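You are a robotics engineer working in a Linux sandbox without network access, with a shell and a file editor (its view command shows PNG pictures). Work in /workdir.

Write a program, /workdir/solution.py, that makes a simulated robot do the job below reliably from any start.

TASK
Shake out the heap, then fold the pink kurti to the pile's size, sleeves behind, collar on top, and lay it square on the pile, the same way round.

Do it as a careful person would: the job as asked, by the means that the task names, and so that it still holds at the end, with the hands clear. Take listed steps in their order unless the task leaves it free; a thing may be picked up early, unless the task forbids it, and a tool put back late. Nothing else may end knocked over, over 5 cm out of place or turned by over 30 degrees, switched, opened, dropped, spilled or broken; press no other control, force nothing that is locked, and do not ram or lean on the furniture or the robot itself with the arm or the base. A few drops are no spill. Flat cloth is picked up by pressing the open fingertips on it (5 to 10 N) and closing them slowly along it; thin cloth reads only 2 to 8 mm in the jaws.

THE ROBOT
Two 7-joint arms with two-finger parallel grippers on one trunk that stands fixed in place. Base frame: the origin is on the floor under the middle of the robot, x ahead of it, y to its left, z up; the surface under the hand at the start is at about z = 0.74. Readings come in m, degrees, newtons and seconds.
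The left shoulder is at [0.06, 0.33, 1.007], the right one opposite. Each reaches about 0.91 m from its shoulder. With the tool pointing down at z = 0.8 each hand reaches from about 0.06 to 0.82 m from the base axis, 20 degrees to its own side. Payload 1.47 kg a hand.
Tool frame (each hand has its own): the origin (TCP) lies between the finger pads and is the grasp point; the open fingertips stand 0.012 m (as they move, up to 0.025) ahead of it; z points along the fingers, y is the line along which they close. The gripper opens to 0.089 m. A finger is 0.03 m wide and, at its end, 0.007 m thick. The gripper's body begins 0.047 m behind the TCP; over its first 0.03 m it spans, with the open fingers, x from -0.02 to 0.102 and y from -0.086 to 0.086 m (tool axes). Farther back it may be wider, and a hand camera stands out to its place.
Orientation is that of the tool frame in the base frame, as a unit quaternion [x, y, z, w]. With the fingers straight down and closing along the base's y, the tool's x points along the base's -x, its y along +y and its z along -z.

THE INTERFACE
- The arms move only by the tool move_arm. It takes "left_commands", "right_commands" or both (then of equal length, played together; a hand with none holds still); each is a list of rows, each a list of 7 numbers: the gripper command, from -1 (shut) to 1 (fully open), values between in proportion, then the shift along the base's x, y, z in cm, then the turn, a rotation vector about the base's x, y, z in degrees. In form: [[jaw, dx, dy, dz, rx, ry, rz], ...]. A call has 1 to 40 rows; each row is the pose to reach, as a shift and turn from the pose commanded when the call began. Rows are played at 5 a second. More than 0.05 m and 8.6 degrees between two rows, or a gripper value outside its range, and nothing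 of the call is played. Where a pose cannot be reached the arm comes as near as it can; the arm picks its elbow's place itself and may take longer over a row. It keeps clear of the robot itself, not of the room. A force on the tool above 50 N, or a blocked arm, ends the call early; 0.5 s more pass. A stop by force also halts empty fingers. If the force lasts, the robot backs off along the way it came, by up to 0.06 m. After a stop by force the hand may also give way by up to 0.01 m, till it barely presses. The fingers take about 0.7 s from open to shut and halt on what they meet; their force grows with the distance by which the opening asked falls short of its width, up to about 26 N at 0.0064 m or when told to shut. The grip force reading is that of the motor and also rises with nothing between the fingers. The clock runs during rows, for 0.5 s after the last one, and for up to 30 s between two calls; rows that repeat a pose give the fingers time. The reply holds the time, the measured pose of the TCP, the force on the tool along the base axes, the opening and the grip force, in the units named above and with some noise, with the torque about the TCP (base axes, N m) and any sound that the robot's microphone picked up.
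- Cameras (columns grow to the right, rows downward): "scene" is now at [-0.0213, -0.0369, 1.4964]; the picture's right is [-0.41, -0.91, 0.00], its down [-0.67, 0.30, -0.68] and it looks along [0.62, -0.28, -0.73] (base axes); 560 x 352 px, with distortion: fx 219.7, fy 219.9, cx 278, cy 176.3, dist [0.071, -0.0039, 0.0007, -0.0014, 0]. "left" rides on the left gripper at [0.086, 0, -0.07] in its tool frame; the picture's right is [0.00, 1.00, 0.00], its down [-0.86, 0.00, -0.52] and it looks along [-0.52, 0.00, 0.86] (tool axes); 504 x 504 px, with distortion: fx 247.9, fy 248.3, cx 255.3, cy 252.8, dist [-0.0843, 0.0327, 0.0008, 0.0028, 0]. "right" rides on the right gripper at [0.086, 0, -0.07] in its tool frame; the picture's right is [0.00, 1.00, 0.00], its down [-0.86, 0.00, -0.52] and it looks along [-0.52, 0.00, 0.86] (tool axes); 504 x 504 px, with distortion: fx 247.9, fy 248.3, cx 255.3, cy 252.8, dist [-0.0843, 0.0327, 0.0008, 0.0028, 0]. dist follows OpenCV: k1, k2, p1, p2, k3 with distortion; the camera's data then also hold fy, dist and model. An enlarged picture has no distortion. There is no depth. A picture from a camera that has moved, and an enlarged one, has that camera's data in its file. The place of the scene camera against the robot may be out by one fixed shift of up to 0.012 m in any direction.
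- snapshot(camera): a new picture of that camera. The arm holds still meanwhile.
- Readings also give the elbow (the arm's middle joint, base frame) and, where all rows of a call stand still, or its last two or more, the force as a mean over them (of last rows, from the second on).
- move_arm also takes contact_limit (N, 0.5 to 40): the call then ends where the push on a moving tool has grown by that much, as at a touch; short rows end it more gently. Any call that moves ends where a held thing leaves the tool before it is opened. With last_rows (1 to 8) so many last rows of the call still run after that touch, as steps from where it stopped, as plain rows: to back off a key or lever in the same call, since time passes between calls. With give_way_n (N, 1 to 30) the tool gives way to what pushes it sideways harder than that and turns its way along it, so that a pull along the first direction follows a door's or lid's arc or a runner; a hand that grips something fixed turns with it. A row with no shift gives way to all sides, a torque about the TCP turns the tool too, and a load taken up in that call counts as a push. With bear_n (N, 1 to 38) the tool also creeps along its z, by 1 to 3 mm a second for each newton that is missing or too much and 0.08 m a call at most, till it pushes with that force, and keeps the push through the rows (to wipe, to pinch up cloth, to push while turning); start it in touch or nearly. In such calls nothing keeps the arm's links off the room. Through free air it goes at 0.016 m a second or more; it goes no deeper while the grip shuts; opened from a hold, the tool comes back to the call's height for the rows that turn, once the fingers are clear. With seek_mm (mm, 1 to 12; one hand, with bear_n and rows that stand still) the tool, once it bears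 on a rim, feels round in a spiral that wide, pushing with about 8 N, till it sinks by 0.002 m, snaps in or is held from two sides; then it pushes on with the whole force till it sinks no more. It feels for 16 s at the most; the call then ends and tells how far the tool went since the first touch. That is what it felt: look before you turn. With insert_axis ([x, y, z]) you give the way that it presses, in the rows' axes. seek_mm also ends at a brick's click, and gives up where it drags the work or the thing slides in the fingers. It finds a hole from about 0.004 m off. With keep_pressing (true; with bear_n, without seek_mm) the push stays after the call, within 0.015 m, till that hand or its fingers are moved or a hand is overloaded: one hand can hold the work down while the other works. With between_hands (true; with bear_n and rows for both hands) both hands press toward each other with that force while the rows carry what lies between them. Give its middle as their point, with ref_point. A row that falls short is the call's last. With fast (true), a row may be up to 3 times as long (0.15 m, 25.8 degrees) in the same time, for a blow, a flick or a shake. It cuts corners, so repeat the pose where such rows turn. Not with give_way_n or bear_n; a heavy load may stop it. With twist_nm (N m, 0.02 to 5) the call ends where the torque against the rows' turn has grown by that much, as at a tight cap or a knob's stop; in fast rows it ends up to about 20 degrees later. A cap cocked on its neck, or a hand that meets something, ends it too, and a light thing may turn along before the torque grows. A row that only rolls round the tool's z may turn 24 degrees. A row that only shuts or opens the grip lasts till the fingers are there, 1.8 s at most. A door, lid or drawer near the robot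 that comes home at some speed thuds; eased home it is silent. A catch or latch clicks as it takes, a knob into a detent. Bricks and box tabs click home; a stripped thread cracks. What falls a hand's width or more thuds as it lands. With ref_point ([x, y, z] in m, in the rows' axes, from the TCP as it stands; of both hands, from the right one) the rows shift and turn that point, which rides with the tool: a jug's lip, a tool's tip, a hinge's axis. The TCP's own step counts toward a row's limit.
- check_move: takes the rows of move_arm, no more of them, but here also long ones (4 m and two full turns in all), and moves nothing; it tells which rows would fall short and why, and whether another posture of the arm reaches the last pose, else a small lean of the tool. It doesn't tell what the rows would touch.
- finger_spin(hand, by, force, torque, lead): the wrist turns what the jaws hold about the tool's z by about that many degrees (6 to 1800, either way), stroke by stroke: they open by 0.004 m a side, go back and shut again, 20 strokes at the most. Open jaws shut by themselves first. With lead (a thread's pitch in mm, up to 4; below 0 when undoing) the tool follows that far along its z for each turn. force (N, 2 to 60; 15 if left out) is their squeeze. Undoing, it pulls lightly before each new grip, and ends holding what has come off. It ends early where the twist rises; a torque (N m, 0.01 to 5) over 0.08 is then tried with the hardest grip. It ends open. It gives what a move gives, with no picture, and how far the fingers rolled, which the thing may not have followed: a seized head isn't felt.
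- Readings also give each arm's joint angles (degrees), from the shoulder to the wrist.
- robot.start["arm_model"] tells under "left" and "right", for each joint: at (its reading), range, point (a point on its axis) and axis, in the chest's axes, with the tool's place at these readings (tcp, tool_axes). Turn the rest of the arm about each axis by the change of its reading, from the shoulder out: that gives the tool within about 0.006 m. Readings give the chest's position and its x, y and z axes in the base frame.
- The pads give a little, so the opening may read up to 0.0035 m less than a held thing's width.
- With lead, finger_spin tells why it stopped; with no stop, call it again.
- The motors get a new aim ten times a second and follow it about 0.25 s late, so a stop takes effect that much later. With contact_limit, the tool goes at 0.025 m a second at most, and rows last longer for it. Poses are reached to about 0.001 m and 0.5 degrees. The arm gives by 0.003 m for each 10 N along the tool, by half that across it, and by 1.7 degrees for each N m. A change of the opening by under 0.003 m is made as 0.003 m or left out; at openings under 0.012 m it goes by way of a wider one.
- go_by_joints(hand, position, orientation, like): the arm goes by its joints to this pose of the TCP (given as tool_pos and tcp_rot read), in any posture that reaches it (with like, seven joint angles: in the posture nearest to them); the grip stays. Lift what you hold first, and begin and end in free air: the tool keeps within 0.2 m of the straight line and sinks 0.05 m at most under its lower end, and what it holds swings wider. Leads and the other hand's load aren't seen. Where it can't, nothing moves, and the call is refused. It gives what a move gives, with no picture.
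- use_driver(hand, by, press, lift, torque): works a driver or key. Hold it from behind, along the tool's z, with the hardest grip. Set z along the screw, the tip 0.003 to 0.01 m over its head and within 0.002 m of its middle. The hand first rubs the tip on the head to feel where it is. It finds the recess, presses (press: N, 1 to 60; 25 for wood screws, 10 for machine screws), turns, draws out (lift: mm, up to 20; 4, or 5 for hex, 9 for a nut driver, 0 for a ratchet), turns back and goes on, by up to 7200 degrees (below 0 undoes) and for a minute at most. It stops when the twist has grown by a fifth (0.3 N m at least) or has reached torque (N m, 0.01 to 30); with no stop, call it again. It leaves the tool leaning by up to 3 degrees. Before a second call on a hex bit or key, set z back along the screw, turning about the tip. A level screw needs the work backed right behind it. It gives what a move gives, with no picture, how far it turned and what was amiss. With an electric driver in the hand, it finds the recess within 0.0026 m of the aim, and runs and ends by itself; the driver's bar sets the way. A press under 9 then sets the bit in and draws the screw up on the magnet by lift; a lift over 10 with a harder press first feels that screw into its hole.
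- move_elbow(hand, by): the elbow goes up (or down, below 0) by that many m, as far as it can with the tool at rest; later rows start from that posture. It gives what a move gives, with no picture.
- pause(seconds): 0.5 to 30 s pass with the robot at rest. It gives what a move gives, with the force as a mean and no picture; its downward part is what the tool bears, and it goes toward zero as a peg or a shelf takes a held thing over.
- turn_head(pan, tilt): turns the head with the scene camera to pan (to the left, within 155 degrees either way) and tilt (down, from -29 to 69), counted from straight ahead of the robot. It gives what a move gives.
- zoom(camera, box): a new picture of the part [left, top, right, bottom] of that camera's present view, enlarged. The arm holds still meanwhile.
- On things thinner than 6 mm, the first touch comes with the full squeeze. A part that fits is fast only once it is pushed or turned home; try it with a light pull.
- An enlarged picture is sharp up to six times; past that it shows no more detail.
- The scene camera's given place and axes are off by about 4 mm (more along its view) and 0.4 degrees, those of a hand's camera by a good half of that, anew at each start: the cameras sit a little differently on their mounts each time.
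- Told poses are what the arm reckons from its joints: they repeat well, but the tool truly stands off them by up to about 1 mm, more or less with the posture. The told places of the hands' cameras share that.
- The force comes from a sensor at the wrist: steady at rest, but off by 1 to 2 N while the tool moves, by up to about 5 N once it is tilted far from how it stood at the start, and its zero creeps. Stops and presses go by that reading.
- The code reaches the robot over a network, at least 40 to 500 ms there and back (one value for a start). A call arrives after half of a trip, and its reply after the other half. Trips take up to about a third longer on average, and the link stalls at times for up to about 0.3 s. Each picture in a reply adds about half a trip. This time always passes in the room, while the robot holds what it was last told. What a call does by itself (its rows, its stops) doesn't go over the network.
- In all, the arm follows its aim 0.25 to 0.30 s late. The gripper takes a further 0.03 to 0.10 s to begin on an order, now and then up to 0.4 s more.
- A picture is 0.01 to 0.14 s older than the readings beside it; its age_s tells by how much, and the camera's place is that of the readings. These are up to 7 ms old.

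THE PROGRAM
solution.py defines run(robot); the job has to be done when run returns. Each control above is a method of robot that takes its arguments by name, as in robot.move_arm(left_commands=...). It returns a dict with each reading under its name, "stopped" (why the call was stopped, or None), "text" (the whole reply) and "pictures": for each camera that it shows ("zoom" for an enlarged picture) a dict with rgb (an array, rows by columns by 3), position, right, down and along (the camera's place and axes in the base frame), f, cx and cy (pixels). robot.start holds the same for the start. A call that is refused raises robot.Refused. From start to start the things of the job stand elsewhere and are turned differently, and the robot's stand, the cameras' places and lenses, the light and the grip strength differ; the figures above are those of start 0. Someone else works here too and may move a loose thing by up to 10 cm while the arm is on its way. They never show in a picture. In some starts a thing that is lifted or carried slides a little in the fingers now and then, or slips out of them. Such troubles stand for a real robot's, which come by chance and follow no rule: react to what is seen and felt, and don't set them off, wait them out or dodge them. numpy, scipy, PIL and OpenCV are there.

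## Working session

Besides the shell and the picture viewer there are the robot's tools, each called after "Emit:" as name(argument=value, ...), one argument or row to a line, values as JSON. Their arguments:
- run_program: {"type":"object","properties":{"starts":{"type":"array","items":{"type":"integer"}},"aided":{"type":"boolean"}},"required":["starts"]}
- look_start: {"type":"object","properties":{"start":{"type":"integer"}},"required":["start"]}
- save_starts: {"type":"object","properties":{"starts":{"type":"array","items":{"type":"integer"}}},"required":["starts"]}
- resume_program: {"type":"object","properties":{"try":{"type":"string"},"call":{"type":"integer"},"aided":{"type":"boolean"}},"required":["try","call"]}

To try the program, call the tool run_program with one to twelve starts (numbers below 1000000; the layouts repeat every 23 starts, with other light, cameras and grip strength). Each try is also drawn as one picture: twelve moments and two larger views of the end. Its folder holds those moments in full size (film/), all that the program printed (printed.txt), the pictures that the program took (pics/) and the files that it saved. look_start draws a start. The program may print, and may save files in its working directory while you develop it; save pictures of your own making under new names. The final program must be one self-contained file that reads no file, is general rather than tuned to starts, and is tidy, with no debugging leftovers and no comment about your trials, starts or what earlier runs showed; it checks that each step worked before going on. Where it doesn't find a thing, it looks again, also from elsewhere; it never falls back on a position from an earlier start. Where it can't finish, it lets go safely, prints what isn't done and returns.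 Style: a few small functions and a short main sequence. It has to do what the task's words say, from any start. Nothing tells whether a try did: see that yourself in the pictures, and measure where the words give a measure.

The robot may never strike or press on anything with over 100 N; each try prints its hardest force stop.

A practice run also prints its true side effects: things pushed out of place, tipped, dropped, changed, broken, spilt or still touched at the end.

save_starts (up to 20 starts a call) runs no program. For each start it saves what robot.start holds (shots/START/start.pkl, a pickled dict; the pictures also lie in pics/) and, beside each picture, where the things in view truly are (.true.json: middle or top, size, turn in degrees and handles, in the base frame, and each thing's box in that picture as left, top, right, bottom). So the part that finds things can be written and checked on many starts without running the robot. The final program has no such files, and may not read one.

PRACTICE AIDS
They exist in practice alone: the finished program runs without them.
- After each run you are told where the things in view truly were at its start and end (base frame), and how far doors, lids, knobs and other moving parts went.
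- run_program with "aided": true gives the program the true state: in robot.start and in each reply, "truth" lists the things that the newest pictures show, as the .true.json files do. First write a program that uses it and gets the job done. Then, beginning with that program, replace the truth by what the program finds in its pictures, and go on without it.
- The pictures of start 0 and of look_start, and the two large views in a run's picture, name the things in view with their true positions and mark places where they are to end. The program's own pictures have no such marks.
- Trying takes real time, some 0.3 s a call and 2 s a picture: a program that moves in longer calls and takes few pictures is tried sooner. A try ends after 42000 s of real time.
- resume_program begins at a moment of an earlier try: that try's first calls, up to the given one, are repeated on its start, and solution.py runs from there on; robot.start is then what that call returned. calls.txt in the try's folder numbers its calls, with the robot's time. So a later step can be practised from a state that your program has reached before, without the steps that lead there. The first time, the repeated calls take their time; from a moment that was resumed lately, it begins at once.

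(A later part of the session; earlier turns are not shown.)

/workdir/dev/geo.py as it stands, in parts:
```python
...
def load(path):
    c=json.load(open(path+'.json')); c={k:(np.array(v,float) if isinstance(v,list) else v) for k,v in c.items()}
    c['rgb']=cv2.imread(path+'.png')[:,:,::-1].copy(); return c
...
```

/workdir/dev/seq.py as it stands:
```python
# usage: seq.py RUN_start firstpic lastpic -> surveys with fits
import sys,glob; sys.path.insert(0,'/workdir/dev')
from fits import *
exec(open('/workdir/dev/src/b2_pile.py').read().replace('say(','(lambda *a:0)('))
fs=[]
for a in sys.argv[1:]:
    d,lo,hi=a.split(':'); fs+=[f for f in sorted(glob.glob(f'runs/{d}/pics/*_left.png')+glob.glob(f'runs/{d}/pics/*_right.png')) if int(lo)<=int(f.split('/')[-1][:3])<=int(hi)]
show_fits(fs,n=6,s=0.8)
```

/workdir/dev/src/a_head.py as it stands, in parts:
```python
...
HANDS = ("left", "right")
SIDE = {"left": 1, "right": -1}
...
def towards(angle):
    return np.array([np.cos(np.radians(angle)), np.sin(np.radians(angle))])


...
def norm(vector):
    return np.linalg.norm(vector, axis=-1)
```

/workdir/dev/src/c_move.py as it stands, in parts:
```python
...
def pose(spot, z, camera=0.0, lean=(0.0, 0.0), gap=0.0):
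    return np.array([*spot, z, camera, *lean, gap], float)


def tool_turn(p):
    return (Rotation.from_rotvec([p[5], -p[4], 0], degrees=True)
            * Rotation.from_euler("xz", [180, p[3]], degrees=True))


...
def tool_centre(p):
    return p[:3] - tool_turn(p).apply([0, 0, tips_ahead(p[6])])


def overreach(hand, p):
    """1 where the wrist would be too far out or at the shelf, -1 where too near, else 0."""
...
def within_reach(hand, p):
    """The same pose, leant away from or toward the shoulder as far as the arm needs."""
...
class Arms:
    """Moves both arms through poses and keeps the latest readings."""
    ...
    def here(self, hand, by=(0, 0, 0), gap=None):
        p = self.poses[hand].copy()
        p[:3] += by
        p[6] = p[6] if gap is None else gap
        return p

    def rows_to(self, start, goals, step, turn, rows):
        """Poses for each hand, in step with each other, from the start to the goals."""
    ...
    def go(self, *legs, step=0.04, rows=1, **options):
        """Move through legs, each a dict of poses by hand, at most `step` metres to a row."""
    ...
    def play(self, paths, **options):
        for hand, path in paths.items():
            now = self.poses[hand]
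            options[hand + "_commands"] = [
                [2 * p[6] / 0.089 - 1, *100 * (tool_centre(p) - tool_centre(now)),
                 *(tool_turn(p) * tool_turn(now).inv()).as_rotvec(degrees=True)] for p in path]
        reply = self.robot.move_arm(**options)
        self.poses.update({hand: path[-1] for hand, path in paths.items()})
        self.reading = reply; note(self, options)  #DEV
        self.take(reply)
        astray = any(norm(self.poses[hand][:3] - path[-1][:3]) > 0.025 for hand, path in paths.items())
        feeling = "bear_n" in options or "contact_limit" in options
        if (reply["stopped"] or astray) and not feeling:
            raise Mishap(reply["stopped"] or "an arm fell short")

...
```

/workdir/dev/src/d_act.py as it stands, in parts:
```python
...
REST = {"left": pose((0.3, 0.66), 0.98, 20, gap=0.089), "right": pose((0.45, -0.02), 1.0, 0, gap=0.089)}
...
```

View /workdir/viz/a.png

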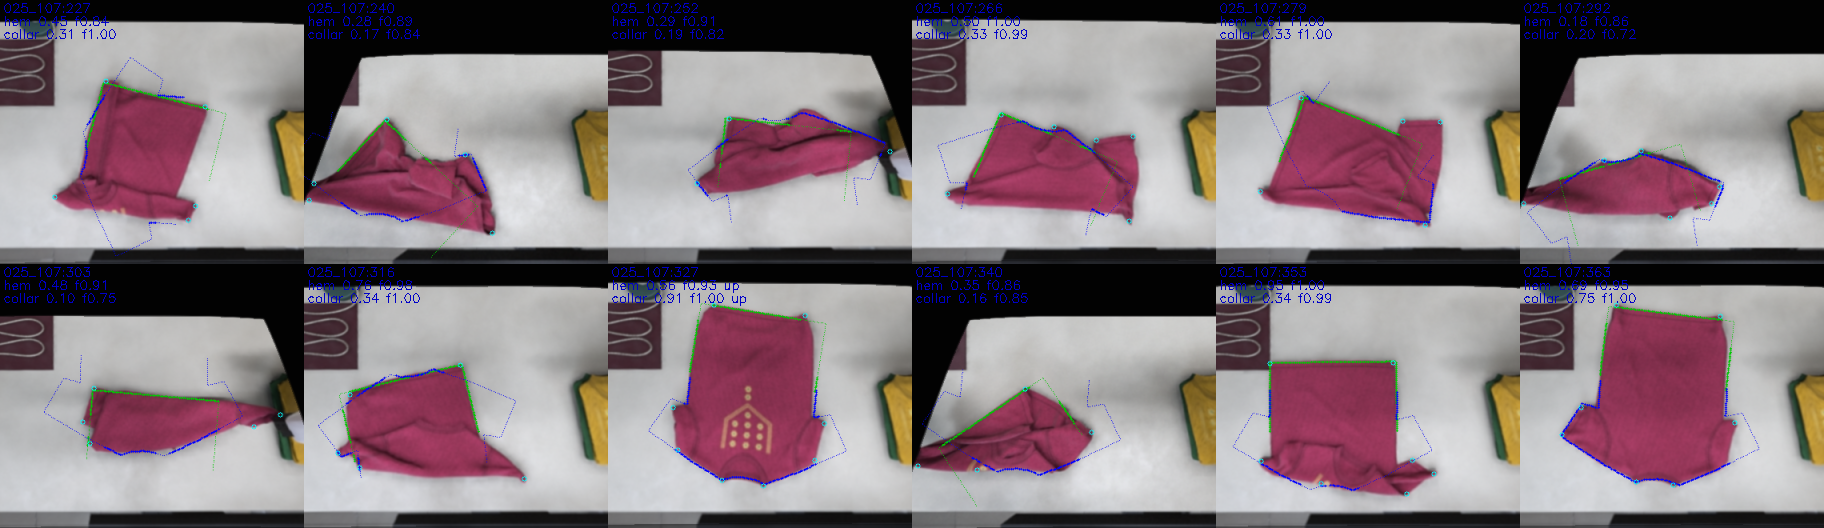

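Emit:
run_program(
  starts=[112,113,114,115,116,117,118,119,120,121,122,130],
)

```text
start 112: the program ran to its end; ended at 272 s after 125 calls; force stops 0; side effects: none; picture: runs/026_start112/film.png
truly, at the start (base frame, m): pink kurti middle [0.674, -0.382, 0.772], its own corners (two of the hem, then the upper outer ends) [[0.671, -0.303, 0.741], [0.678, -0.375, 0.741], [0.575, -0.43, 0.741], [0.752, -0.328, 0.741]], the middle of its top edge [0.65, -0.465, 0.745], 21% lying open; folded yellow kurti middle [0.344, -0.082, 0.771], turned -95.0 degrees; folded green kurti middle [0.354, -0.084, 0.75], turned -97.0 degrees
truly, at the end (base frame, m): pink kurti middle [0.331, -0.078, 0.793], its own corners (two of the hem, then the upper outer ends) [[0.411, -0.026, 0.786], [0.406, -0.137, 0.786], [0.367, -0.146, 0.791], [0.335, -0.01, 0.791]], the middle of its top edge [0.46, -0.076, 0.783], 30% lying open; folded yellow kurti middle [0.344, -0.082, 0.771], turned -95.0 degrees
Done: the kurti lies folded on the pile.

start 113: the program ran to its end; ended at 320 s after 137 calls; force stops 0; side effects: none; picture: runs/026_start113/film.png
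truly, at the start (base frame, m): pink kurti middle [0.699, -0.352, 0.772], its own corners (two of the hem, then the upper outer ends) [[0.706, -0.273, 0.741], [0.703, -0.346, 0.741], [0.594, -0.386, 0.741], [0.783, -0.309, 0.741]], the middle of its top edge [0.664, -0.432, 0.745], 20% lying open; folded yellow kurti middle [0.433, -0.093, 0.771], turned -104.0 degrees; folded green kurti middle [0.442, -0.093, 0.75], turned -107.0 degrees
truly, at the end (base frame, m): pink kurti middle [0.424, -0.084, 0.793], its own corners (two of the hem, then the upper outer ends) [[0.512, -0.077, 0.788], [0.496, -0.148, 0.791], [0.449, -0.158, 0.797], [0.47, -0.036, 0.791]], the middle of its top edge [0.548, -0.102, 0.783], 29% lying open; folded yellow kurti middle [0.433, -0.093, 0.771], turned -104.0 degrees; folded green kurti middle [0.442, -0.093, 0.75], turned -107.0 degrees
Done: the kurti lies folded on the pile.

start 114: the program ran to its end; ended at 293 s after 125 calls; force stops 0; side effects: none; picture: runs/026_start114/film.png
truly, at the start (base frame, m): pink kurti middle [0.672, -0.329, 0.772], its own corners (two of the hem, then the upper outer ends) [[0.66, -0.25, 0.741], [0.675, -0.322, 0.741], [0.578, -0.387, 0.741], [0.743, -0.267, 0.741]], the middle of its top edge [0.657, -0.415, 0.745], 20% lying open; folded yellow kurti middle [0.396, -0.14, 0.771], turned -103.0 degrees; folded green kurti middle [0.405, -0.14, 0.75], turned -106.0 degrees
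truly, at the end (base frame, m): pink kurti middle [0.375, -0.131, 0.795], its own corners (two of the hem, then the upper outer ends) [[0.478, -0.12, 0.79], [0.453, -0.176, 0.787], [0.395, -0.183, 0.794], [0.412, -0.066, 0.791]], the middle of its top edge [0.489, -0.167, 0.783], 27% lying open; folded yellow kurti middle [0.396, -0.14, 0.771], turned -103.0 degrees
Done: the kurti lies folded on the pile.

start 115: the program ran to its end; ended at 277 s after 125 calls; force stops 0; side effects: none; picture: runs/026_start115/film.png
truly, at the start (base frame, m): pink kurti middle [0.662, -0.377, 0.772], its own corners (two of the hem, then the upper outer ends) [[0.661, -0.298, 0.741], [0.666, -0.371, 0.741], [0.561, -0.422, 0.741], [0.742, -0.326, 0.741]], the middle of its top edge [0.635, -0.46, 0.745], 21% lying open; folded yellow kurti middle [0.389, -0.077, 0.771], turned -81.0 degrees; folded green kurti middle [0.4, -0.066, 0.75], turned -83.0 degrees
truly, at the end (base frame, m): pink kurti middle [0.382, -0.074, 0.792], its own corners (two of the hem, then the upper outer ends) [[0.464, -0.03, 0.789], [0.479, -0.132, 0.784], [0.433, -0.115, 0.788], [0.413, 0.014, 0.788]], the middle of its top edge [0.503, -0.053, 0.782], 30% lying open; folded yellow kurti middle [0.389, -0.077, 0.771], turned -81.0 degrees; folded green kurti middle [0.4, -0.066, 0.75], turned -83.0 degrees
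Done: the kurti lies folded on the pile.

start 116: the program ran to its end; ended at 265 s after 125 calls; force stops 0; side effects: none; picture: runs/026_start116/film.png
truly, at the start (base frame, m): pink kurti middle [0.675, -0.287, 0.772], its own corners (two of the hem, then the upper outer ends) [[0.676, -0.208, 0.741], [0.679, -0.281, 0.741], [0.573, -0.329, 0.741], [0.756, -0.238, 0.741]], the middle of its top edge [0.646, -0.369, 0.745], 21% lying open; folded yellow kurti middle [0.379, -0.136, 0.771], turned -80.0 degrees; folded green kurti middle [0.39, -0.124, 0.75], turned -83.0 degrees
truly, at the end (base frame, m): pink kurti middle [0.362, -0.134, 0.793], its own corners (two of the hem, then the upper outer ends) [[0.438, -0.082, 0.786], [0.457, -0.151, 0.786], [0.408, -0.172, 0.798], [0.374, -0.077, 0.791]], the middle of its top edge [0.483, -0.12, 0.783], 29% lying open; folded yellow kurti middle [0.379, -0.136, 0.771], turned -80.0 degrees; folded green kurti middle [0.39, -0.124, 0.75], turned -83.0 degrees
Done: the kurti lies folded on the pile.

start 117: the program ran to its end; ended at 297 s after 125 calls; force stops 0; side effects: none; picture: runs/026_start117/film.png
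truly, at the start (base frame, m): pink kurti middle [0.681, -0.305, 0.772], its own corners (two of the hem, then the upper outer ends) [[0.673, -0.226, 0.741], [0.685, -0.298, 0.741], [0.585, -0.358, 0.741], [0.756, -0.246, 0.741]], the middle of its top edge [0.662, -0.389, 0.745], 21% lying open; folded yellow kurti middle [0.401, -0.092, 0.771], turned -89.0 degrees; folded green kurti middle [0.412, -0.088, 0.75], turned -92.0 degrees
truly, at the end (base frame, m): pink kurti middle [0.392, -0.088, 0.794], its own corners (two of the hem, then the upper outer ends) [[0.484, -0.058, 0.785], [0.476, -0.142, 0.783], [0.444, -0.142, 0.796], [0.419, -0.016, 0.793]], the middle of its top edge [0.513, -0.085, 0.783], 29% lying open; folded yellow kurti middle [0.402, -0.092, 0.771], turned -89.0 degrees; folded green kurti middle [0.412, -0.088, 0.75], turned -92.0 degrees
Done: the kurti lies folded on the pile.

start 118: the program ran to its end; ended at 261 s after 125 calls; force stops 0; side effects: none; picture: runs/026_start118/film.png
truly, at the start (base frame, m): pink kurti middle [0.674, -0.287, 0.772], its own corners (two of the hem, then the upper outer ends) [[0.678, -0.208, 0.741], [0.678, -0.281, 0.741], [0.571, -0.326, 0.741], [0.756, -0.24, 0.741]], the middle of its top edge [0.642, -0.368, 0.745], 21% lying open; folded yellow kurti middle [0.398, -0.107, 0.771], turned -93.0 degrees; folded green kurti middle [0.408, -0.106, 0.75], turned -95.0 degrees
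truly, at the end (base frame, m): pink kurti middle [0.383, -0.098, 0.794], its own corners (two of the hem, then the upper outer ends) [[0.476, -0.079, 0.784], [0.465, -0.122, 0.788], [0.407, -0.171, 0.796], [0.396, -0.037, 0.793]], the middle of its top edge [0.505, -0.099, 0.783], 29% lying open; folded yellow kurti middle [0.398, -0.107, 0.771], turned -93.0 degrees; folded green kurti middle [0.408, -0.106, 0.75], turned -95.0 degrees
Done: the kurti lies folded on the pile.

start 119: the program ran to its end; ended at 762 s after 294 calls; force stops 0; side effects: none; picture: runs/026_start119/film.png
truly, at the start (base frame, m): pink kurti middle [0.69, -0.316, 0.772], its own corners (two of the hem, then the upper outer ends) [[0.668, -0.239, 0.741], [0.692, -0.308, 0.741], [0.604, -0.385, 0.741], [0.753, -0.245, 0.741]], the middle of its top edge [0.686, -0.403, 0.745], 20% lying open; folded yellow kurti middle [0.4, -0.147, 0.771], turned -59.0 degrees; folded green kurti middle [0.406, -0.142, 0.75], turned -62.0 degrees
truly, at the end (base frame, m): pink kurti middle [0.387, -0.155, 0.793], its own corners (two of the hem, then the upper outer ends) [[0.451, -0.073, 0.793], [0.502, -0.204, 0.789], [0.447, -0.207, 0.797], [0.396, -0.082, 0.791]], the middle of its top edge [0.495, -0.1, 0.783], 30% lying open; folded yellow kurti middle [0.4, -0.147, 0.771], turned -59.0 degrees; folded green kurti middle [0.406, -0.142, 0.75], turned -62.0 degrees
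At 361 s: the kurti is not square on the pile
Done: the kurti lies folded on the pile.

start 120: the program ran to its end; ended at 282 s after 125 calls; force stops 0; side effects: none; picture: runs/026_start120/film.png
truly, at the start (base frame, m): pink kurti middle [0.686, -0.347, 0.772], its own corners (two of the hem, then the upper outer ends) [[0.666, -0.27, 0.741], [0.688, -0.34, 0.741], [0.599, -0.415, 0.741], [0.75, -0.278, 0.741]], the middle of its top edge [0.68, -0.434, 0.745], 21% lying open; folded yellow kurti middle [0.443, -0.081, 0.771], turned -64.0 degrees; folded green kurti middle [0.45, -0.075, 0.75], turned -67.0 degrees
truly, at the end (base frame, m): pink kurti middle [0.425, -0.087, 0.794], its own corners (two of the hem, then the upper outer ends) [[0.498, -0.023, 0.786], [0.527, -0.094, 0.785], [0.471, -0.136, 0.799], [0.419, -0.006, 0.792]], the middle of its top edge [0.539, -0.043, 0.783], 29% lying open; folded yellow kurti middle [0.443, -0.081, 0.771], turned -64.0 degrees; folded green kurti middle [0.45, -0.075, 0.75], turned -67.0 degrees
Done: the kurti lies folded on the pile.

start 121: the program ran to its end; ended at 459 s after 231 calls; force stops 0; side effects: child kurti is still touched; picture: runs/026_start121/film.png
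truly, at the start (base frame, m): pink kurti middle [0.667, -0.291, 0.772], its own corners (two of the hem, then the upper outer ends) [[0.641, -0.216, 0.741], [0.668, -0.284, 0.741], [0.586, -0.366, 0.741], [0.726, -0.217, 0.741]], the middle of its top edge [0.668, -0.378, 0.745], 21% lying open; folded yellow kurti middle [0.463, -0.099, 0.771], turned -91.0 degrees; folded green kurti middle [0.473, -0.097, 0.75], turned -94.0 degrees
truly, at the end (base frame, m): pink kurti middle [0.451, 0.479, 1.016], its own corners (two of the hem, then the upper outer ends) [[0.449, 0.482, 0.784], [0.477, 0.473, 0.949], [0.433, 0.459, 1.246], [0.496, 0.467, 0.821]], the middle of its top edge [0.463, 0.386, 1.051], 11% lying open; teal end bead middle [0.585, 0.761, 0.749], turned 90.0 degrees; pearl thread middle [0.657, 0.663, 0.745]
At 296 s: the kurti is not square on the pile
At 337 s: the cloth is out of reach
At 353 s: the cloth is out of reach
At 367 s: the cloth is out of reach
At 382 s: the cloth is out of reach
At 397 s: the cloth is out of reach
At 411 s: the cloth is out of reach
At 449 s: an arm fell short
At 450 s: row 1 steps farther than a row can; nothing moved
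At 451 s: row 1 steps farther than a row can; nothing moved
At 452 s: row 1 steps farther than a row can; nothing moved
At 455 s: row 1 steps farther than a row can; nothing moved
At 456 s: row 1 steps farther than a row can; nothing moved
At 457 s: row 1 steps farther than a row can; nothing moved
At 458 s: row 1 steps farther than a row can; nothing moved
Not done: the kurti is not folded neatly on the pile.

start 122: the program ran to its end; ended at 277 s after 125 calls; force stops 0; side effects: none; picture: runs/026_start122/film.png
truly, at the start (base frame, m): pink kurti middle [0.648, -0.333, 0.772], its own corners (two of the hem, then the upper outer ends) [[0.666, -0.256, 0.741], [0.653, -0.328, 0.741], [0.54, -0.354, 0.741], [0.737, -0.302, 0.741]], the middle of its top edge [0.603, -0.408, 0.745], 20% lying open; folded yellow kurti middle [0.425, -0.099, 0.771], turned -61.0 degrees; folded green kurti middle [0.431, -0.094, 0.75], turned -64.0 degrees
truly, at the end (base frame, m): pink kurti middle [0.409, -0.102, 0.794], its own corners (two of the hem, then the upper outer ends) [[0.482, -0.051, 0.793], [0.515, -0.095, 0.788], [0.455, -0.131, 0.792], [0.401, -0.045, 0.79]], the middle of its top edge [0.513, -0.041, 0.783], 28% lying open; folded yellow kurti middle [0.425, -0.099, 0.771], turned -61.0 degrees; folded green kurti middle [0.431, -0.094, 0.75], turned -64.0 degrees
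Done: the kurti lies folded on the pile.

start 130: the program ran to its end; ended at 268 s after 126 calls; force stops 0; side effects: none; picture: runs/026_start130/film.png
truly, at the start (base frame, m): pink kurti middle [0.697, -0.318, 0.772], its own corners (two of the hem, then the upper outer ends) [[0.693, -0.238, 0.741], [0.701, -0.311, 0.741], [0.599, -0.367, 0.741], [0.774, -0.263, 0.741]], the middle of its top edge [0.675, -0.402, 0.745], 20% lying open; folded yellow kurti middle [0.438, -0.096, 0.771], turned -80.0 degrees; folded green kurti middle [0.449, -0.084, 0.75], turned -82.0 degrees
truly, at the end (base frame, m): pink kurti middle [0.423, -0.093, 0.794], its own corners (two of the hem, then the upper outer ends) [[0.515, -0.033, 0.791], [0.509, -0.129, 0.783], [0.472, -0.16, 0.789], [0.424, -0.034, 0.791]], the middle of its top edge [0.544, -0.072, 0.783], 29% lying open; folded yellow kurti middle [0.438, -0.096, 0.771], turned -80.0 degrees; folded green kurti middle [0.449, -0.084, 0.75], turned -82.0 degrees
Done: the kurti lies folded on the pile.
```

```bash
cd /workdir; python3 dev/judge.py 026 | sed 's/np.float64//g'; cp viz/a.png viz/j026.png; ls runs/026_start121/pics | grep png | tr '\n' ' '; sed -n '124,240p' runs/026_start121/calls.txt | sed 's/ s / /; s/move_arm/m/' | tr '\n' ';'; python3 dev/seq.py 026_start121:160:999
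```

```text
112:156 {'over': [7, 10, 2, 4], 'size': [17, 6], 'fill': (0.9), 'bulge': 6, 'aside': 4, 'bare': (0.0)} pile [ 0.346 -0.086] -4 0.228 0.189 0.772
113:171 {'over': [2, 9, -8, 5], 'size': [10, -3], 'fill': (0.92), 'bulge': 3, 'aside': 4, 'bare': (0.0)} pile [ 0.433 -0.09 ] -14 0.229 0.189 0.77
114:157 {'over': [10, -5, 1, 0], 'size': [6, 0], 'fill': (0.86), 'bulge': 10, 'aside': 2, 'bare': (0.0)} pile [ 0.393 -0.141] -12 0.227 0.19 0.773
115:157 {'over': [1, 10, 4, 3], 'size': [10, 8], 'fill': (0.89), 'bulge': 10, 'aside': 3, 'bare': (0.0)} pile [ 0.388 -0.077] 9 0.227 0.19 0.769
116:156 {'over': [8, 0, -1, 5], 'size': [8, 4], 'fill': (0.89), 'bulge': 8, 'aside': 0, 'bare': (0.0)} pile [ 0.377 -0.135] 10 0.229 0.189 0.769
117:156 {'over': [1, 8, 1, 0], 'size': [9, 1], 'fill': (0.91), 'bulge': 6, 'aside': 2, 'bare': (0.0)} pile [ 0.402 -0.088] 0 0.227 0.191 0.773
118:156 {'over': [5, 2, -5, 6], 'size': [7, 1], 'fill': (0.91), 'bulge': 5, 'aside': 0, 'bare': (0.0)} pile [ 0.398 -0.106] -3 0.228 0.19 0.772
119:171 {'over': [7, 0, 4, 14], 'size': [7, 19], 'fill': (0.88), 'bulge': 13, 'aside': -2, 'bare': (0.0)} pile [ 0.401 -0.149] 32 0.229 0.188 0.775
119:342 {'over': [9, 0, 13, 2], 'size': [10, 15], 'fill': (0.86), 'bulge': 9, 'aside': 5, 'bare': (0.0)} pile [ 0.4   -0.148] 31 0.228 0.188 0.776
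120:154 {'over': [8, -1, -2, 2], 'size': [7, 0], 'fill': (0.9), 'bulge': 4, 'aside': 0, 'bare': (0.0)} pile [ 0.44  -0.082] 27 0.229 0.189 0.769
121:168 {'over': [15, -13, -1, 6], 'size': [2, 5], 'fill': (0.89), 'bulge': 5, 'aside': -3, 'bare': (0.0)} pile [ 0.462 -0.1  ] 0 0.23 0.189 0.775
122:154 {'over': [5, -1, -5, 2], 'size': [4, -2], 'fill': (0.91), 'bulge': 8, 'aside': 5, 'bare': (0.0)} pile [ 0.423 -0.101] 29 0.228 0.19 0.767
130:156 {'over': [4, 1, -1, 2], 'size': [5, 1], 'fill': (0.92), 'bulge': 6, 'aside': 1, 'bare': (0.0)} pile [ 0.436 -0.095] 10 0.228 0.19 0.771
000_left.png 000_right.png 000_scene.png 002_right.png 017_left.png 035_left.png 052_left.png 065_left.png 070_left.png 072_left.png 076_left.png 085_left.png 095_left.png 104_left.png 114_left.png 123_left.png 125_left.png 127_left.png 131_left.png 168_left.png 176_left.png 178_right.png 180_right.png 194_right.png 203_right.png 211_right.png 220_right.png 229_right.png 237_right.png 246_right.png 124 272.9 m;125 276.1 m;126 277.1 m;127 278.1 m;128 281.2 m;129 282.2 m;130 284.0 m;131 287.1 m;132 288.9 m;133 290.1 m;134 293.2 m;135 294.2 m;136 296.2 m;137 296.2 snapshot;138 298.4 m;139 300.4 m;140 302.1 go_by_joints;141 304.5 go_by_joints;142 306.6 m;143 308.0 m;144 308.1 snapshot;145 309.8 m;146 309.9 snapshot;147 311.3 m;148 311.4 snapshot;149 313.5 m;150 316.0 go_by_joints;151 318.4 m;152 320.6 m;153 323.7 m;154 325.4 m;155 326.8 m;156 329.2 go_by_joints;157 331.6 m;158 335.2 m;159 337.0 m;160 337.1 snapshot;161 339.6 m;162 341.5 m;163 343.6 m;164 345.2 m;165 347.6 m;166 351.2 m;167 353.0 m;168 353.0 snapshot;169 355.6 m;170 357.3 m;171 359.5 m;172 361.1 m;173 363.5 m;174 366.3 m;175 367.3 m;176 367.4 snapshot;177 369.1 m;178 370.9 m;179 373.2 m;180 374.7 m;181 377.2 m;182 380.7 m;183 381.7 m;184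 381.8 snapshot;185 384.3 m;186 386.7 m;187 388.9 m;188 390.4 m;189 392.9 m;190 396.4 m;191 397.4 m;192 397.5 snapshot;193 400.1 m;194 401.8 m;195 403.4 m;196 404.2 m;197 406.6 m;198 409.6 m;199 411.4 m;200 411.5 snapshot;201 414.0 m;202 415.8 m;203 418.1 m;204 418.9 m;205 421.4 m;206 424.9 m;207 426.7 m;208 426.8 snapshot;209 429.3 m;210 433.0 m;211 440.4 m;212 442.8 m;213 443.8 m;214 447.5 m;215 449.1 m;216 450.1 m;217 451.2 m;218 452.3 m;219 455.1 m;220 456.1 m;221 457.1 m;222 458.1 m;223 459.2 m;
```

View /workdir/viz/j026.png

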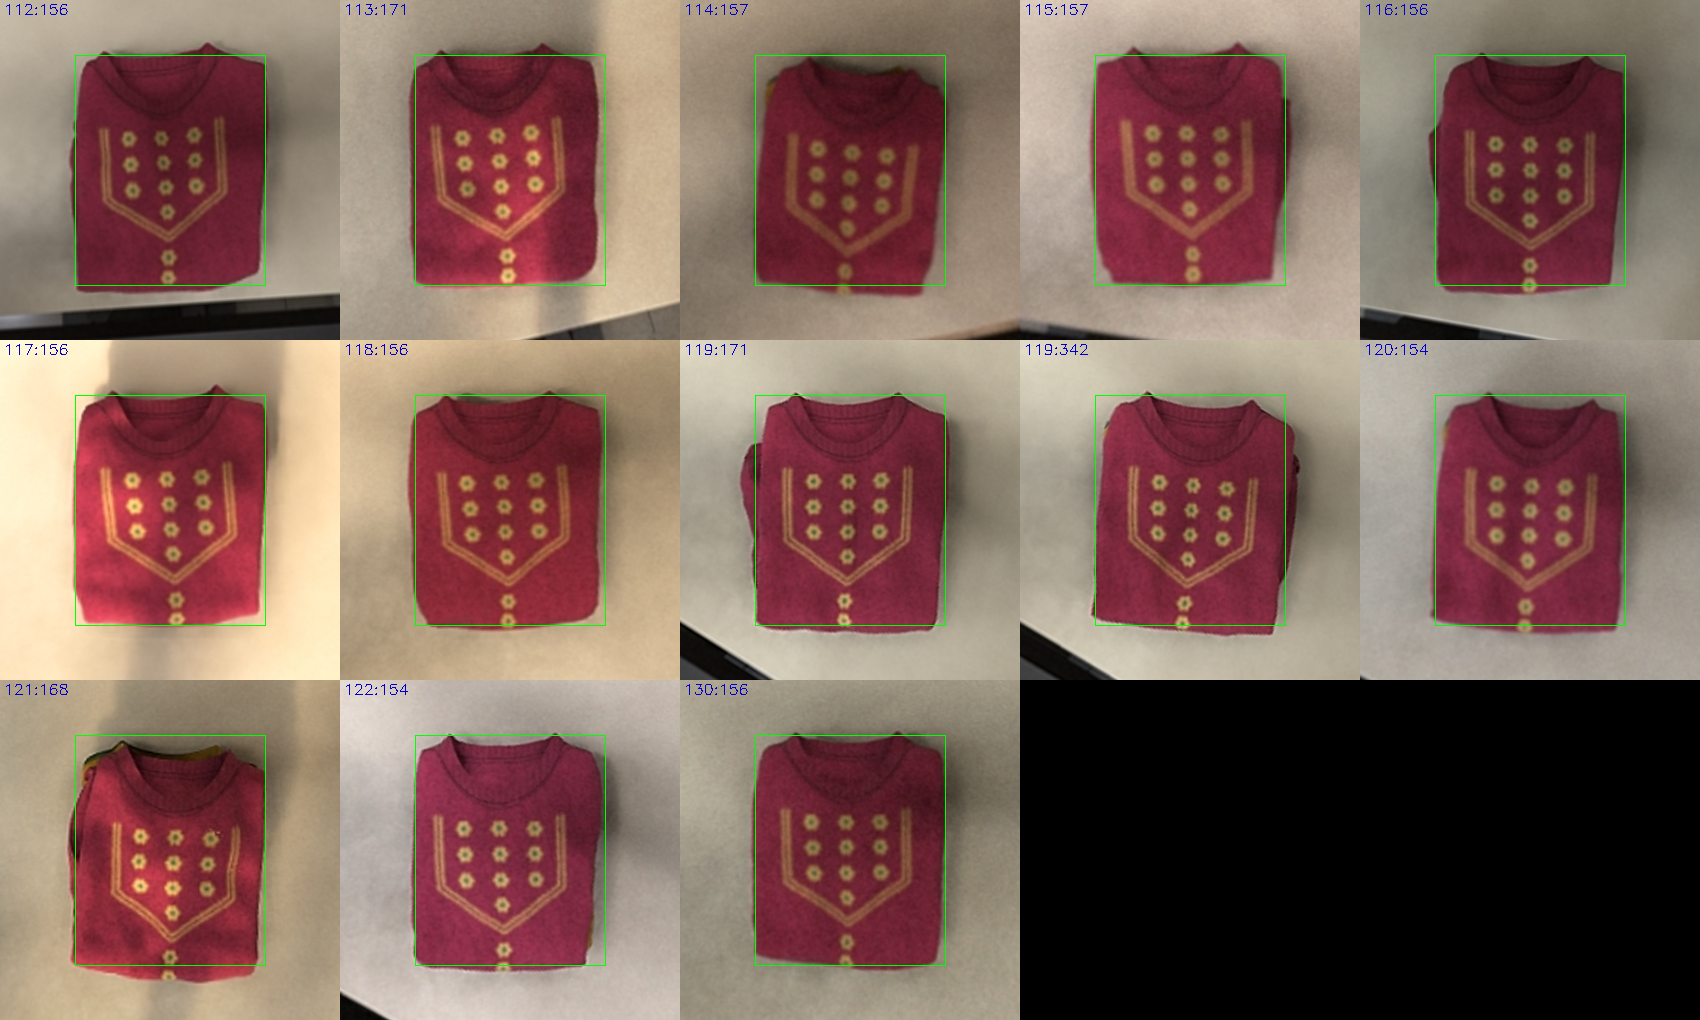

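View /workdir/viz/a.png

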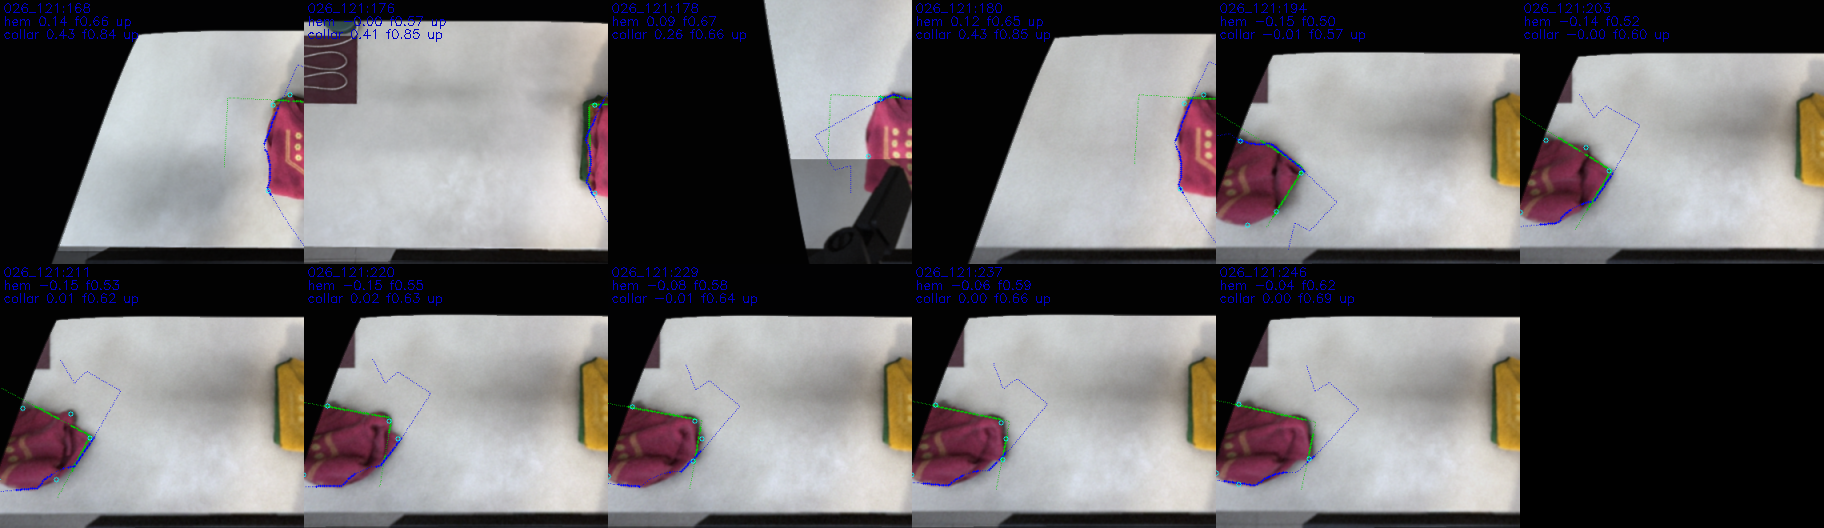

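View /workdir/runs/026_start121/film.png

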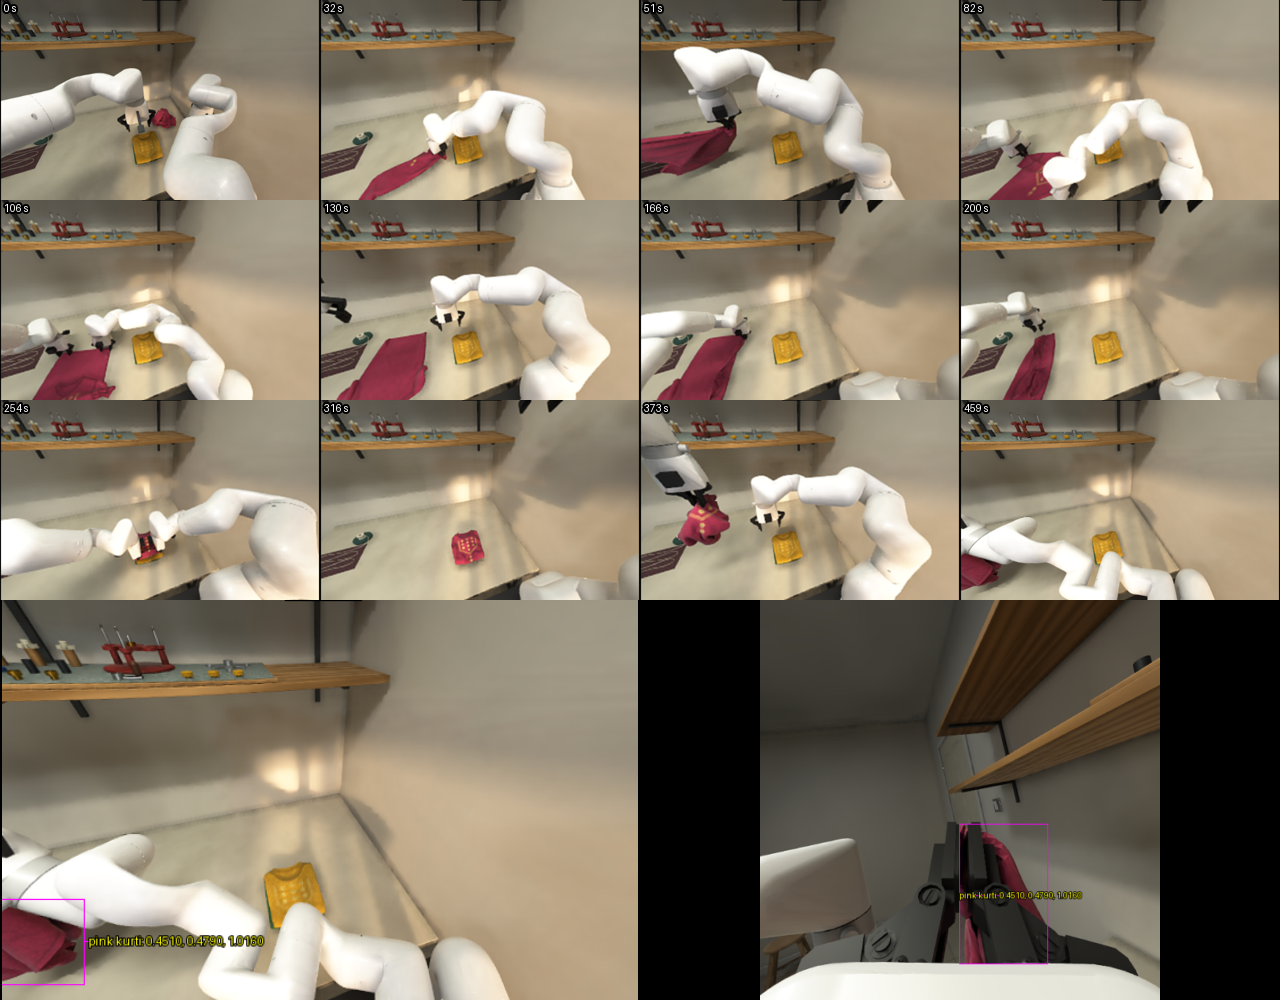

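```bash
cd /workdir; cat > dev/fuzz.py <<'E'
# row limits from odd start poses
import sys; sys.path.insert(0,'/workdir'); sys.dont_write_bytecode=True
import numpy as np, solution as S, pickle
from scipy.spatial.transform import Rotation as Rot
class R: start=pickle.load(open('/workdir/shots/0/start.pkl','rb'))
a=S.Arms(R)
for name,h,p in (('far right','right',S.pose((0.4,0.44),1.23,50)),('high 121','right',S.pose((0.44,0.46),1.27,50)),('high clipped','right',S.pose((0.5,0.3),1.27,50)),('near left','left',S.pose((0.36,0.6),0.82,0))):
    q=S.within_reach(h,p); print(name,'lean',round(S.norm(q[4:6])),'overreach',S.overreach(h,q))
rng=np.random.default_rng(0); worst={}
for n in range(600):
    h=S.HANDS[n%2]; L=rng.choice([20,60,110])
    mk=lambda L:S.pose((rng.uniform(0.25,0.7),S.SIDE[h]*rng.uniform(-0.48,0.5)),rng.uniform(0.76,1.3),rng.uniform(-100,130),rng.uniform(0,L)*S.towards(rng.uniform(0,360)),rng.choice([0,0.05,0.089]))
    p,g=mk(L),mk(20); fast=n%4<2; step=0.14 if fast else 0.045
    path=[p]+a.rows_to({h:p},{h:g},step,22 if fast else 7.5,1)[h]; m=3 if fast else 1
    d=max(S.norm(S.tool_centre(x)-S.tool_centre(y)) for x,y in zip(path,path[1:]))/0.05/m
    t=max(np.degrees((S.tool_turn(x)*S.tool_turn(y).inv()).magnitude()) for x,y in zip(path,path[1:]))/8.6/m
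    w=worst.setdefault((int(L),fast),[0,0,0]); w[0]=max(w[0],round(d,2)); w[1]=max(w[1],round(t,2)); w[2]+=int(max(d,t)>1)
print({k:[float(x) for x in v] for k,v in sorted(worst.items())})
E
time python3 dev/fuzz.py; python3 dev/seq.py 026_start119:171:290
```

```text
far right lean 70 overreach 0
high 121 lean 80 overreach 1
high clipped lean 56 overreach 0
near left lean 0 overreach 0
{(20, False): [0.92, 0.9, 0.0], (20, True): [0.94, 0.87, 0.0], (60, False): [0.92, 0.9, 0.0], (60, True): [0.96, 0.89, 0.0], (110, False): [0.92, 0.96, 0.0], (110, True): [0.91, 0.88, 0.0]}
real	0m5.305s
user	0m5.385s
sys	0m0.056s
```

View /workdir/viz/a.png

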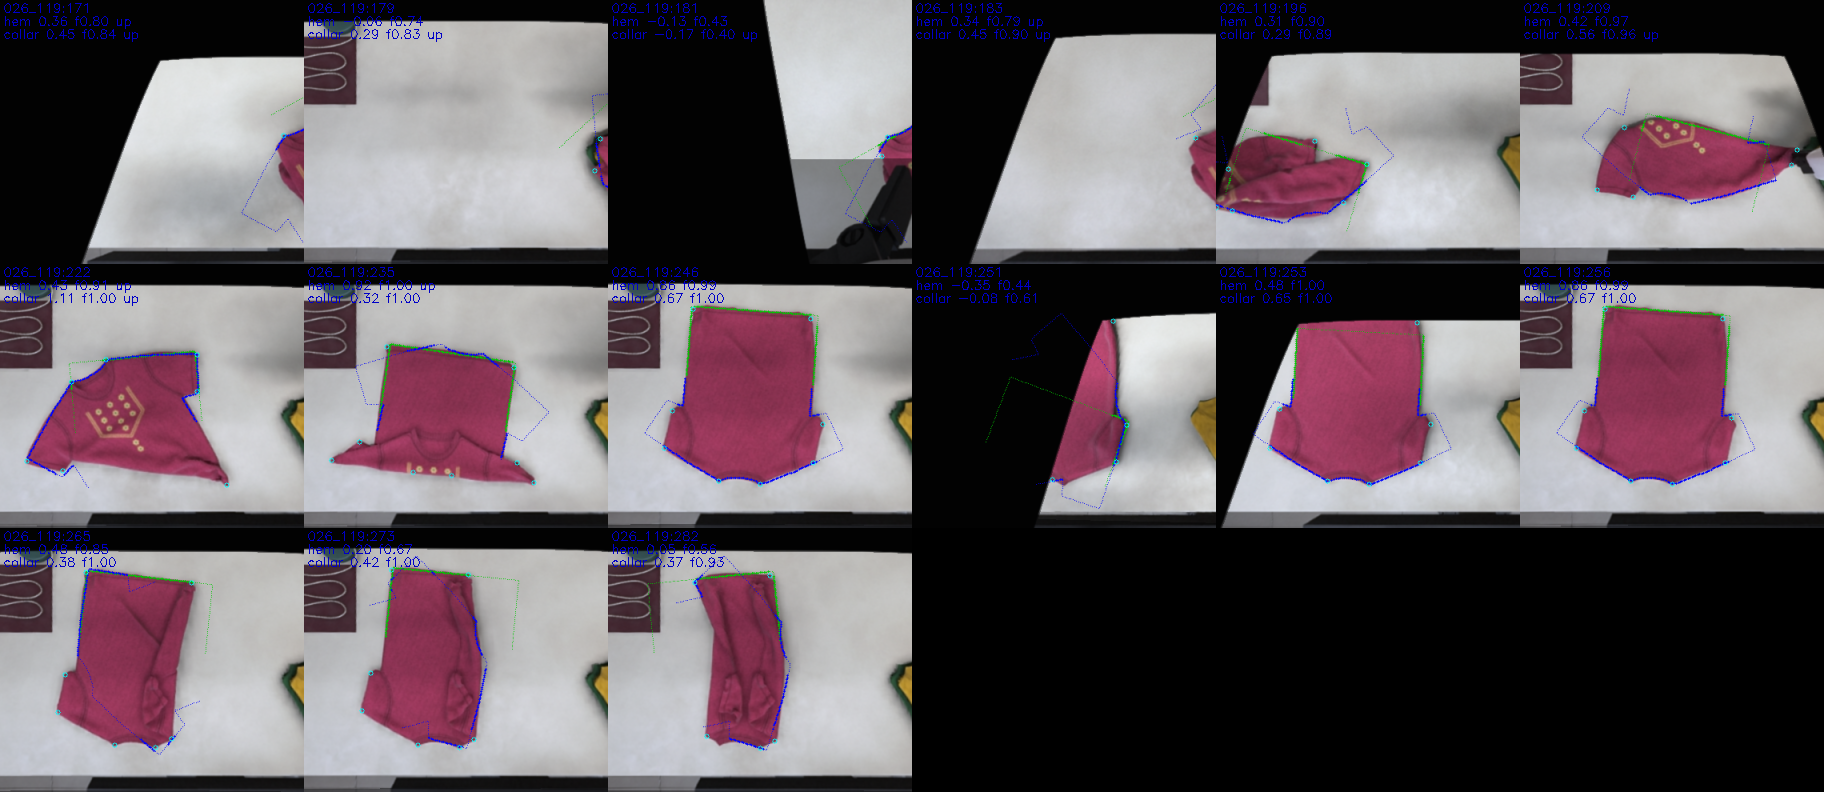

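```bash
cd /workdir; cat > dev/repro121.py <<'E'
import sys; sys.path.insert(0,'/workdir'); sys.dont_write_bytecode=True
import numpy as np, solution as S, pickle
class R: start=pickle.load(open('/workdir/shots/0/start.pkl','rb'))
for lean in (70,85,100):
    a=S.Arms(R); a.poses['right']=S.pose((0.433,0.459),1.26,50,lean*S.towards(65)); a.poses['left']=S.REST['left'].copy()
    calls=[]; a.play=lambda paths,**k: calls.append((len(paths['right']),round(max(S.norm(p[4:6]) for p in paths['right']))))
    opened={h:a.here(h) for h in S.HANDS}; a.go(opened,opened,opened); print('lean',lean,'-> (rows, largest lean) per call',calls)
E
python3 dev/repro121.py; cat dev/src/dev.py; cat dev/build.sh; cat dev/src/e22.py; cat dev/b2.py
```

```text
lean 70 -> (rows, largest lean) per call [(40, 222), (18, 222)]
lean 85 -> (rows, largest lean) per call [(40, 237), (18, 237)]
lean 100 -> (rows, largest lean) per call [(40, 252), (18, 252)]


import os, time, sys, traceback
LOG=open('log.txt','w',buffering=1); T0=time.time(); TRUTH={}; X={}
np.set_printoptions(precision=3,suppress=True,linewidth=200,legacy='1.25')
def say(*a): print(*a,file=LOG)
def note(A,options={}):
    r=A.reading; f=sys._getframe(); names=[]
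    while f and f.f_code.co_name!='run':
        if f.f_code.co_name not in('note','play','go'): names.append(f.f_code.co_name)
        f=f.f_back
    n=max([len(v) for k,v in options.items() if k.endswith('commands')]+[0])
    say(f"[{'<'.join(names)}] t={r['t']} real={time.time()-T0:.0f} rows={n} {'bear' if 'bear_n' in options else ''} stop={r['stopped']}")
    for h in HANDS:
        if h+'_commands' in options or not options:
            say('   ',h[0],A.poses[h],'err',(1000*(r[h+'_tool_pos']-tool_centre(A.poses[h]))).round().astype(int),'F',r[h+'_contact_force'],'w',r[h+'_opening'],r[h+'_grip_force'],'q',[round(a) for a in r[h+'_joint angles']],'el',np.round(r[h+'_elbow'],2))
    for l in r['text'].split('\n'):
        if not l.startswith(('t:','left_','right_','chest','head','left joints','right joints')): say('   !!',l)
def tshow(r):
    for t in r.get('truth',[]):
        TRUTH[t['name']]=t
        if t['name']=='pink kurti': say('   truth',{a:t.get(a) for a in ('own_corners','neck','lies_open','top_z','centre')})
def variant(tag):
    os.makedirs('/tmp/var',exist_ok=True)
    for i in range(1000):
        try: os.mkdir(f'/tmp/var/{tag}_{i}'); say('variant',i,os.getcwd()); return i
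        except FileExistsError: pass
def side_view(A,pile):
    A.go({'left':pose(pile.origin+(0,0.2),0.9,90,(0,-25),0.089)},step=0.12)
    c=A.robot.snapshot(camera='left')['pictures']['left']; d=np.append(pile.origin,0.8)-c['position']; z=d@c['along']
    u,v=c['cx']+c['f']*(d@c['right'])/z,c['cy']+c['f']*(d@c['down'])/z
    try: A.robot.zoom(camera='left',box=[int(u-130),int(max(v-80,0)),int(u+130),int(v+90)])
    except Exception as e: say('zoom',e)
#!/bin/bash
# build.sh part... : development build
cd /workdir/dev/src; cat a_head.py b_see.py b2_pile.py c_move.py dev.py "$@" > /workdir/solution.py; cd /tmp; python3 -c "import sys; sys.dont_write_bytecode=True; sys.path.insert(0,'/workdir'); import solution"


def run(robot):
    v=variant('e22'); arms=Arms(robot); tshow(robot.start); robot.turn_head(pan=0,tilt=50)
    X.update(corner=([0.022,0.034][v//2%2],[0.012,0.022][v%2]),sleeve=[0.24,0.14,0.17][v//4%3],tmax=200); say('X',X)
    lays=[]
    for attempt in range(6):
        try:
            fit=shake_out(arms,recover(arms) if attempt else None,lays)
            pile=find_pile(arms)
            cloth,chest=fold_sides(arms,fit,pile)
            fold_hem(arms,cloth,chest,pile)
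            pile=find_pile(arms)
            stack(arms,chest,pile); pat(arms,pile); say('NOTE | end'); check_stack(arms,pile)
            say('NOTE DONE'); return
        except (Mishap,robot.Refused) as e:
            say('MISHAP',e); lays+=['mishap']*bool(lays)
            if arms.reading['t']>X['tmax']-40: return
        except Exception: say('CRASH',traceback.format_exc()); return
import sys,glob,re
only=[int(a) for a in sys.argv[2:]]
for d in sorted(glob.glob(f'runs/{sys.argv[1]}_*'),key=lambda d:int(re.search(r'start(\d+)',d).group(1))):
    if only and int(re.search(r'start(\d+)',d).group(1)) not in only: continue
    out=[]; t=0
    for l in open(d+'/log.txt').read().split('\n'):
        m=re.match(r'\[.*?\] t=([\d.]+)',l)
        if m: t=float(m[1])
        if l.startswith('X '): out.append(re.sub(r"[{}' ]",'',l[2:]).split(',pats')[0]+' '+''.join(re.findall(r"stroke': [\d.]+",l)))
        if l.startswith('FIT'): out.append('['+re.sub(r'\b0\.','.',l[4:]).replace('True','U').replace('False','d').replace('collar ','c').replace(' hem .',' h.')+']')
        if l.startswith(('MISHAP','CRASH')): out.append('<%d '%t+l[7:55]+'>\n    ')
        if l.startswith('STRIP'): out.append('\n       '+re.sub(r'[\[, ]+',' ',l.split(']',1)[1]).replace(']]','').replace(']',' |'))
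        if l.startswith('NOTE top'): continue
        if l.startswith('NOTE |'): out.append('\n       '+l[7:]); continue
        if l.startswith('NOTE z'): out.append(l[6:]); continue
        if l.startswith('NOTE'): out.append(re.sub(r' +',' ',re.sub(r'\b0\.','.',l[5:])).replace('. ',' ').replace('.]',']').replace('[ ','[').replace('shape ','').replace('fill ','f').replace('bulge ','b').replace('aside ','a').replace('bare .0000 ','').replace('stack ',''))
    print('S'+d.split('start')[1],' '.join(out))
```

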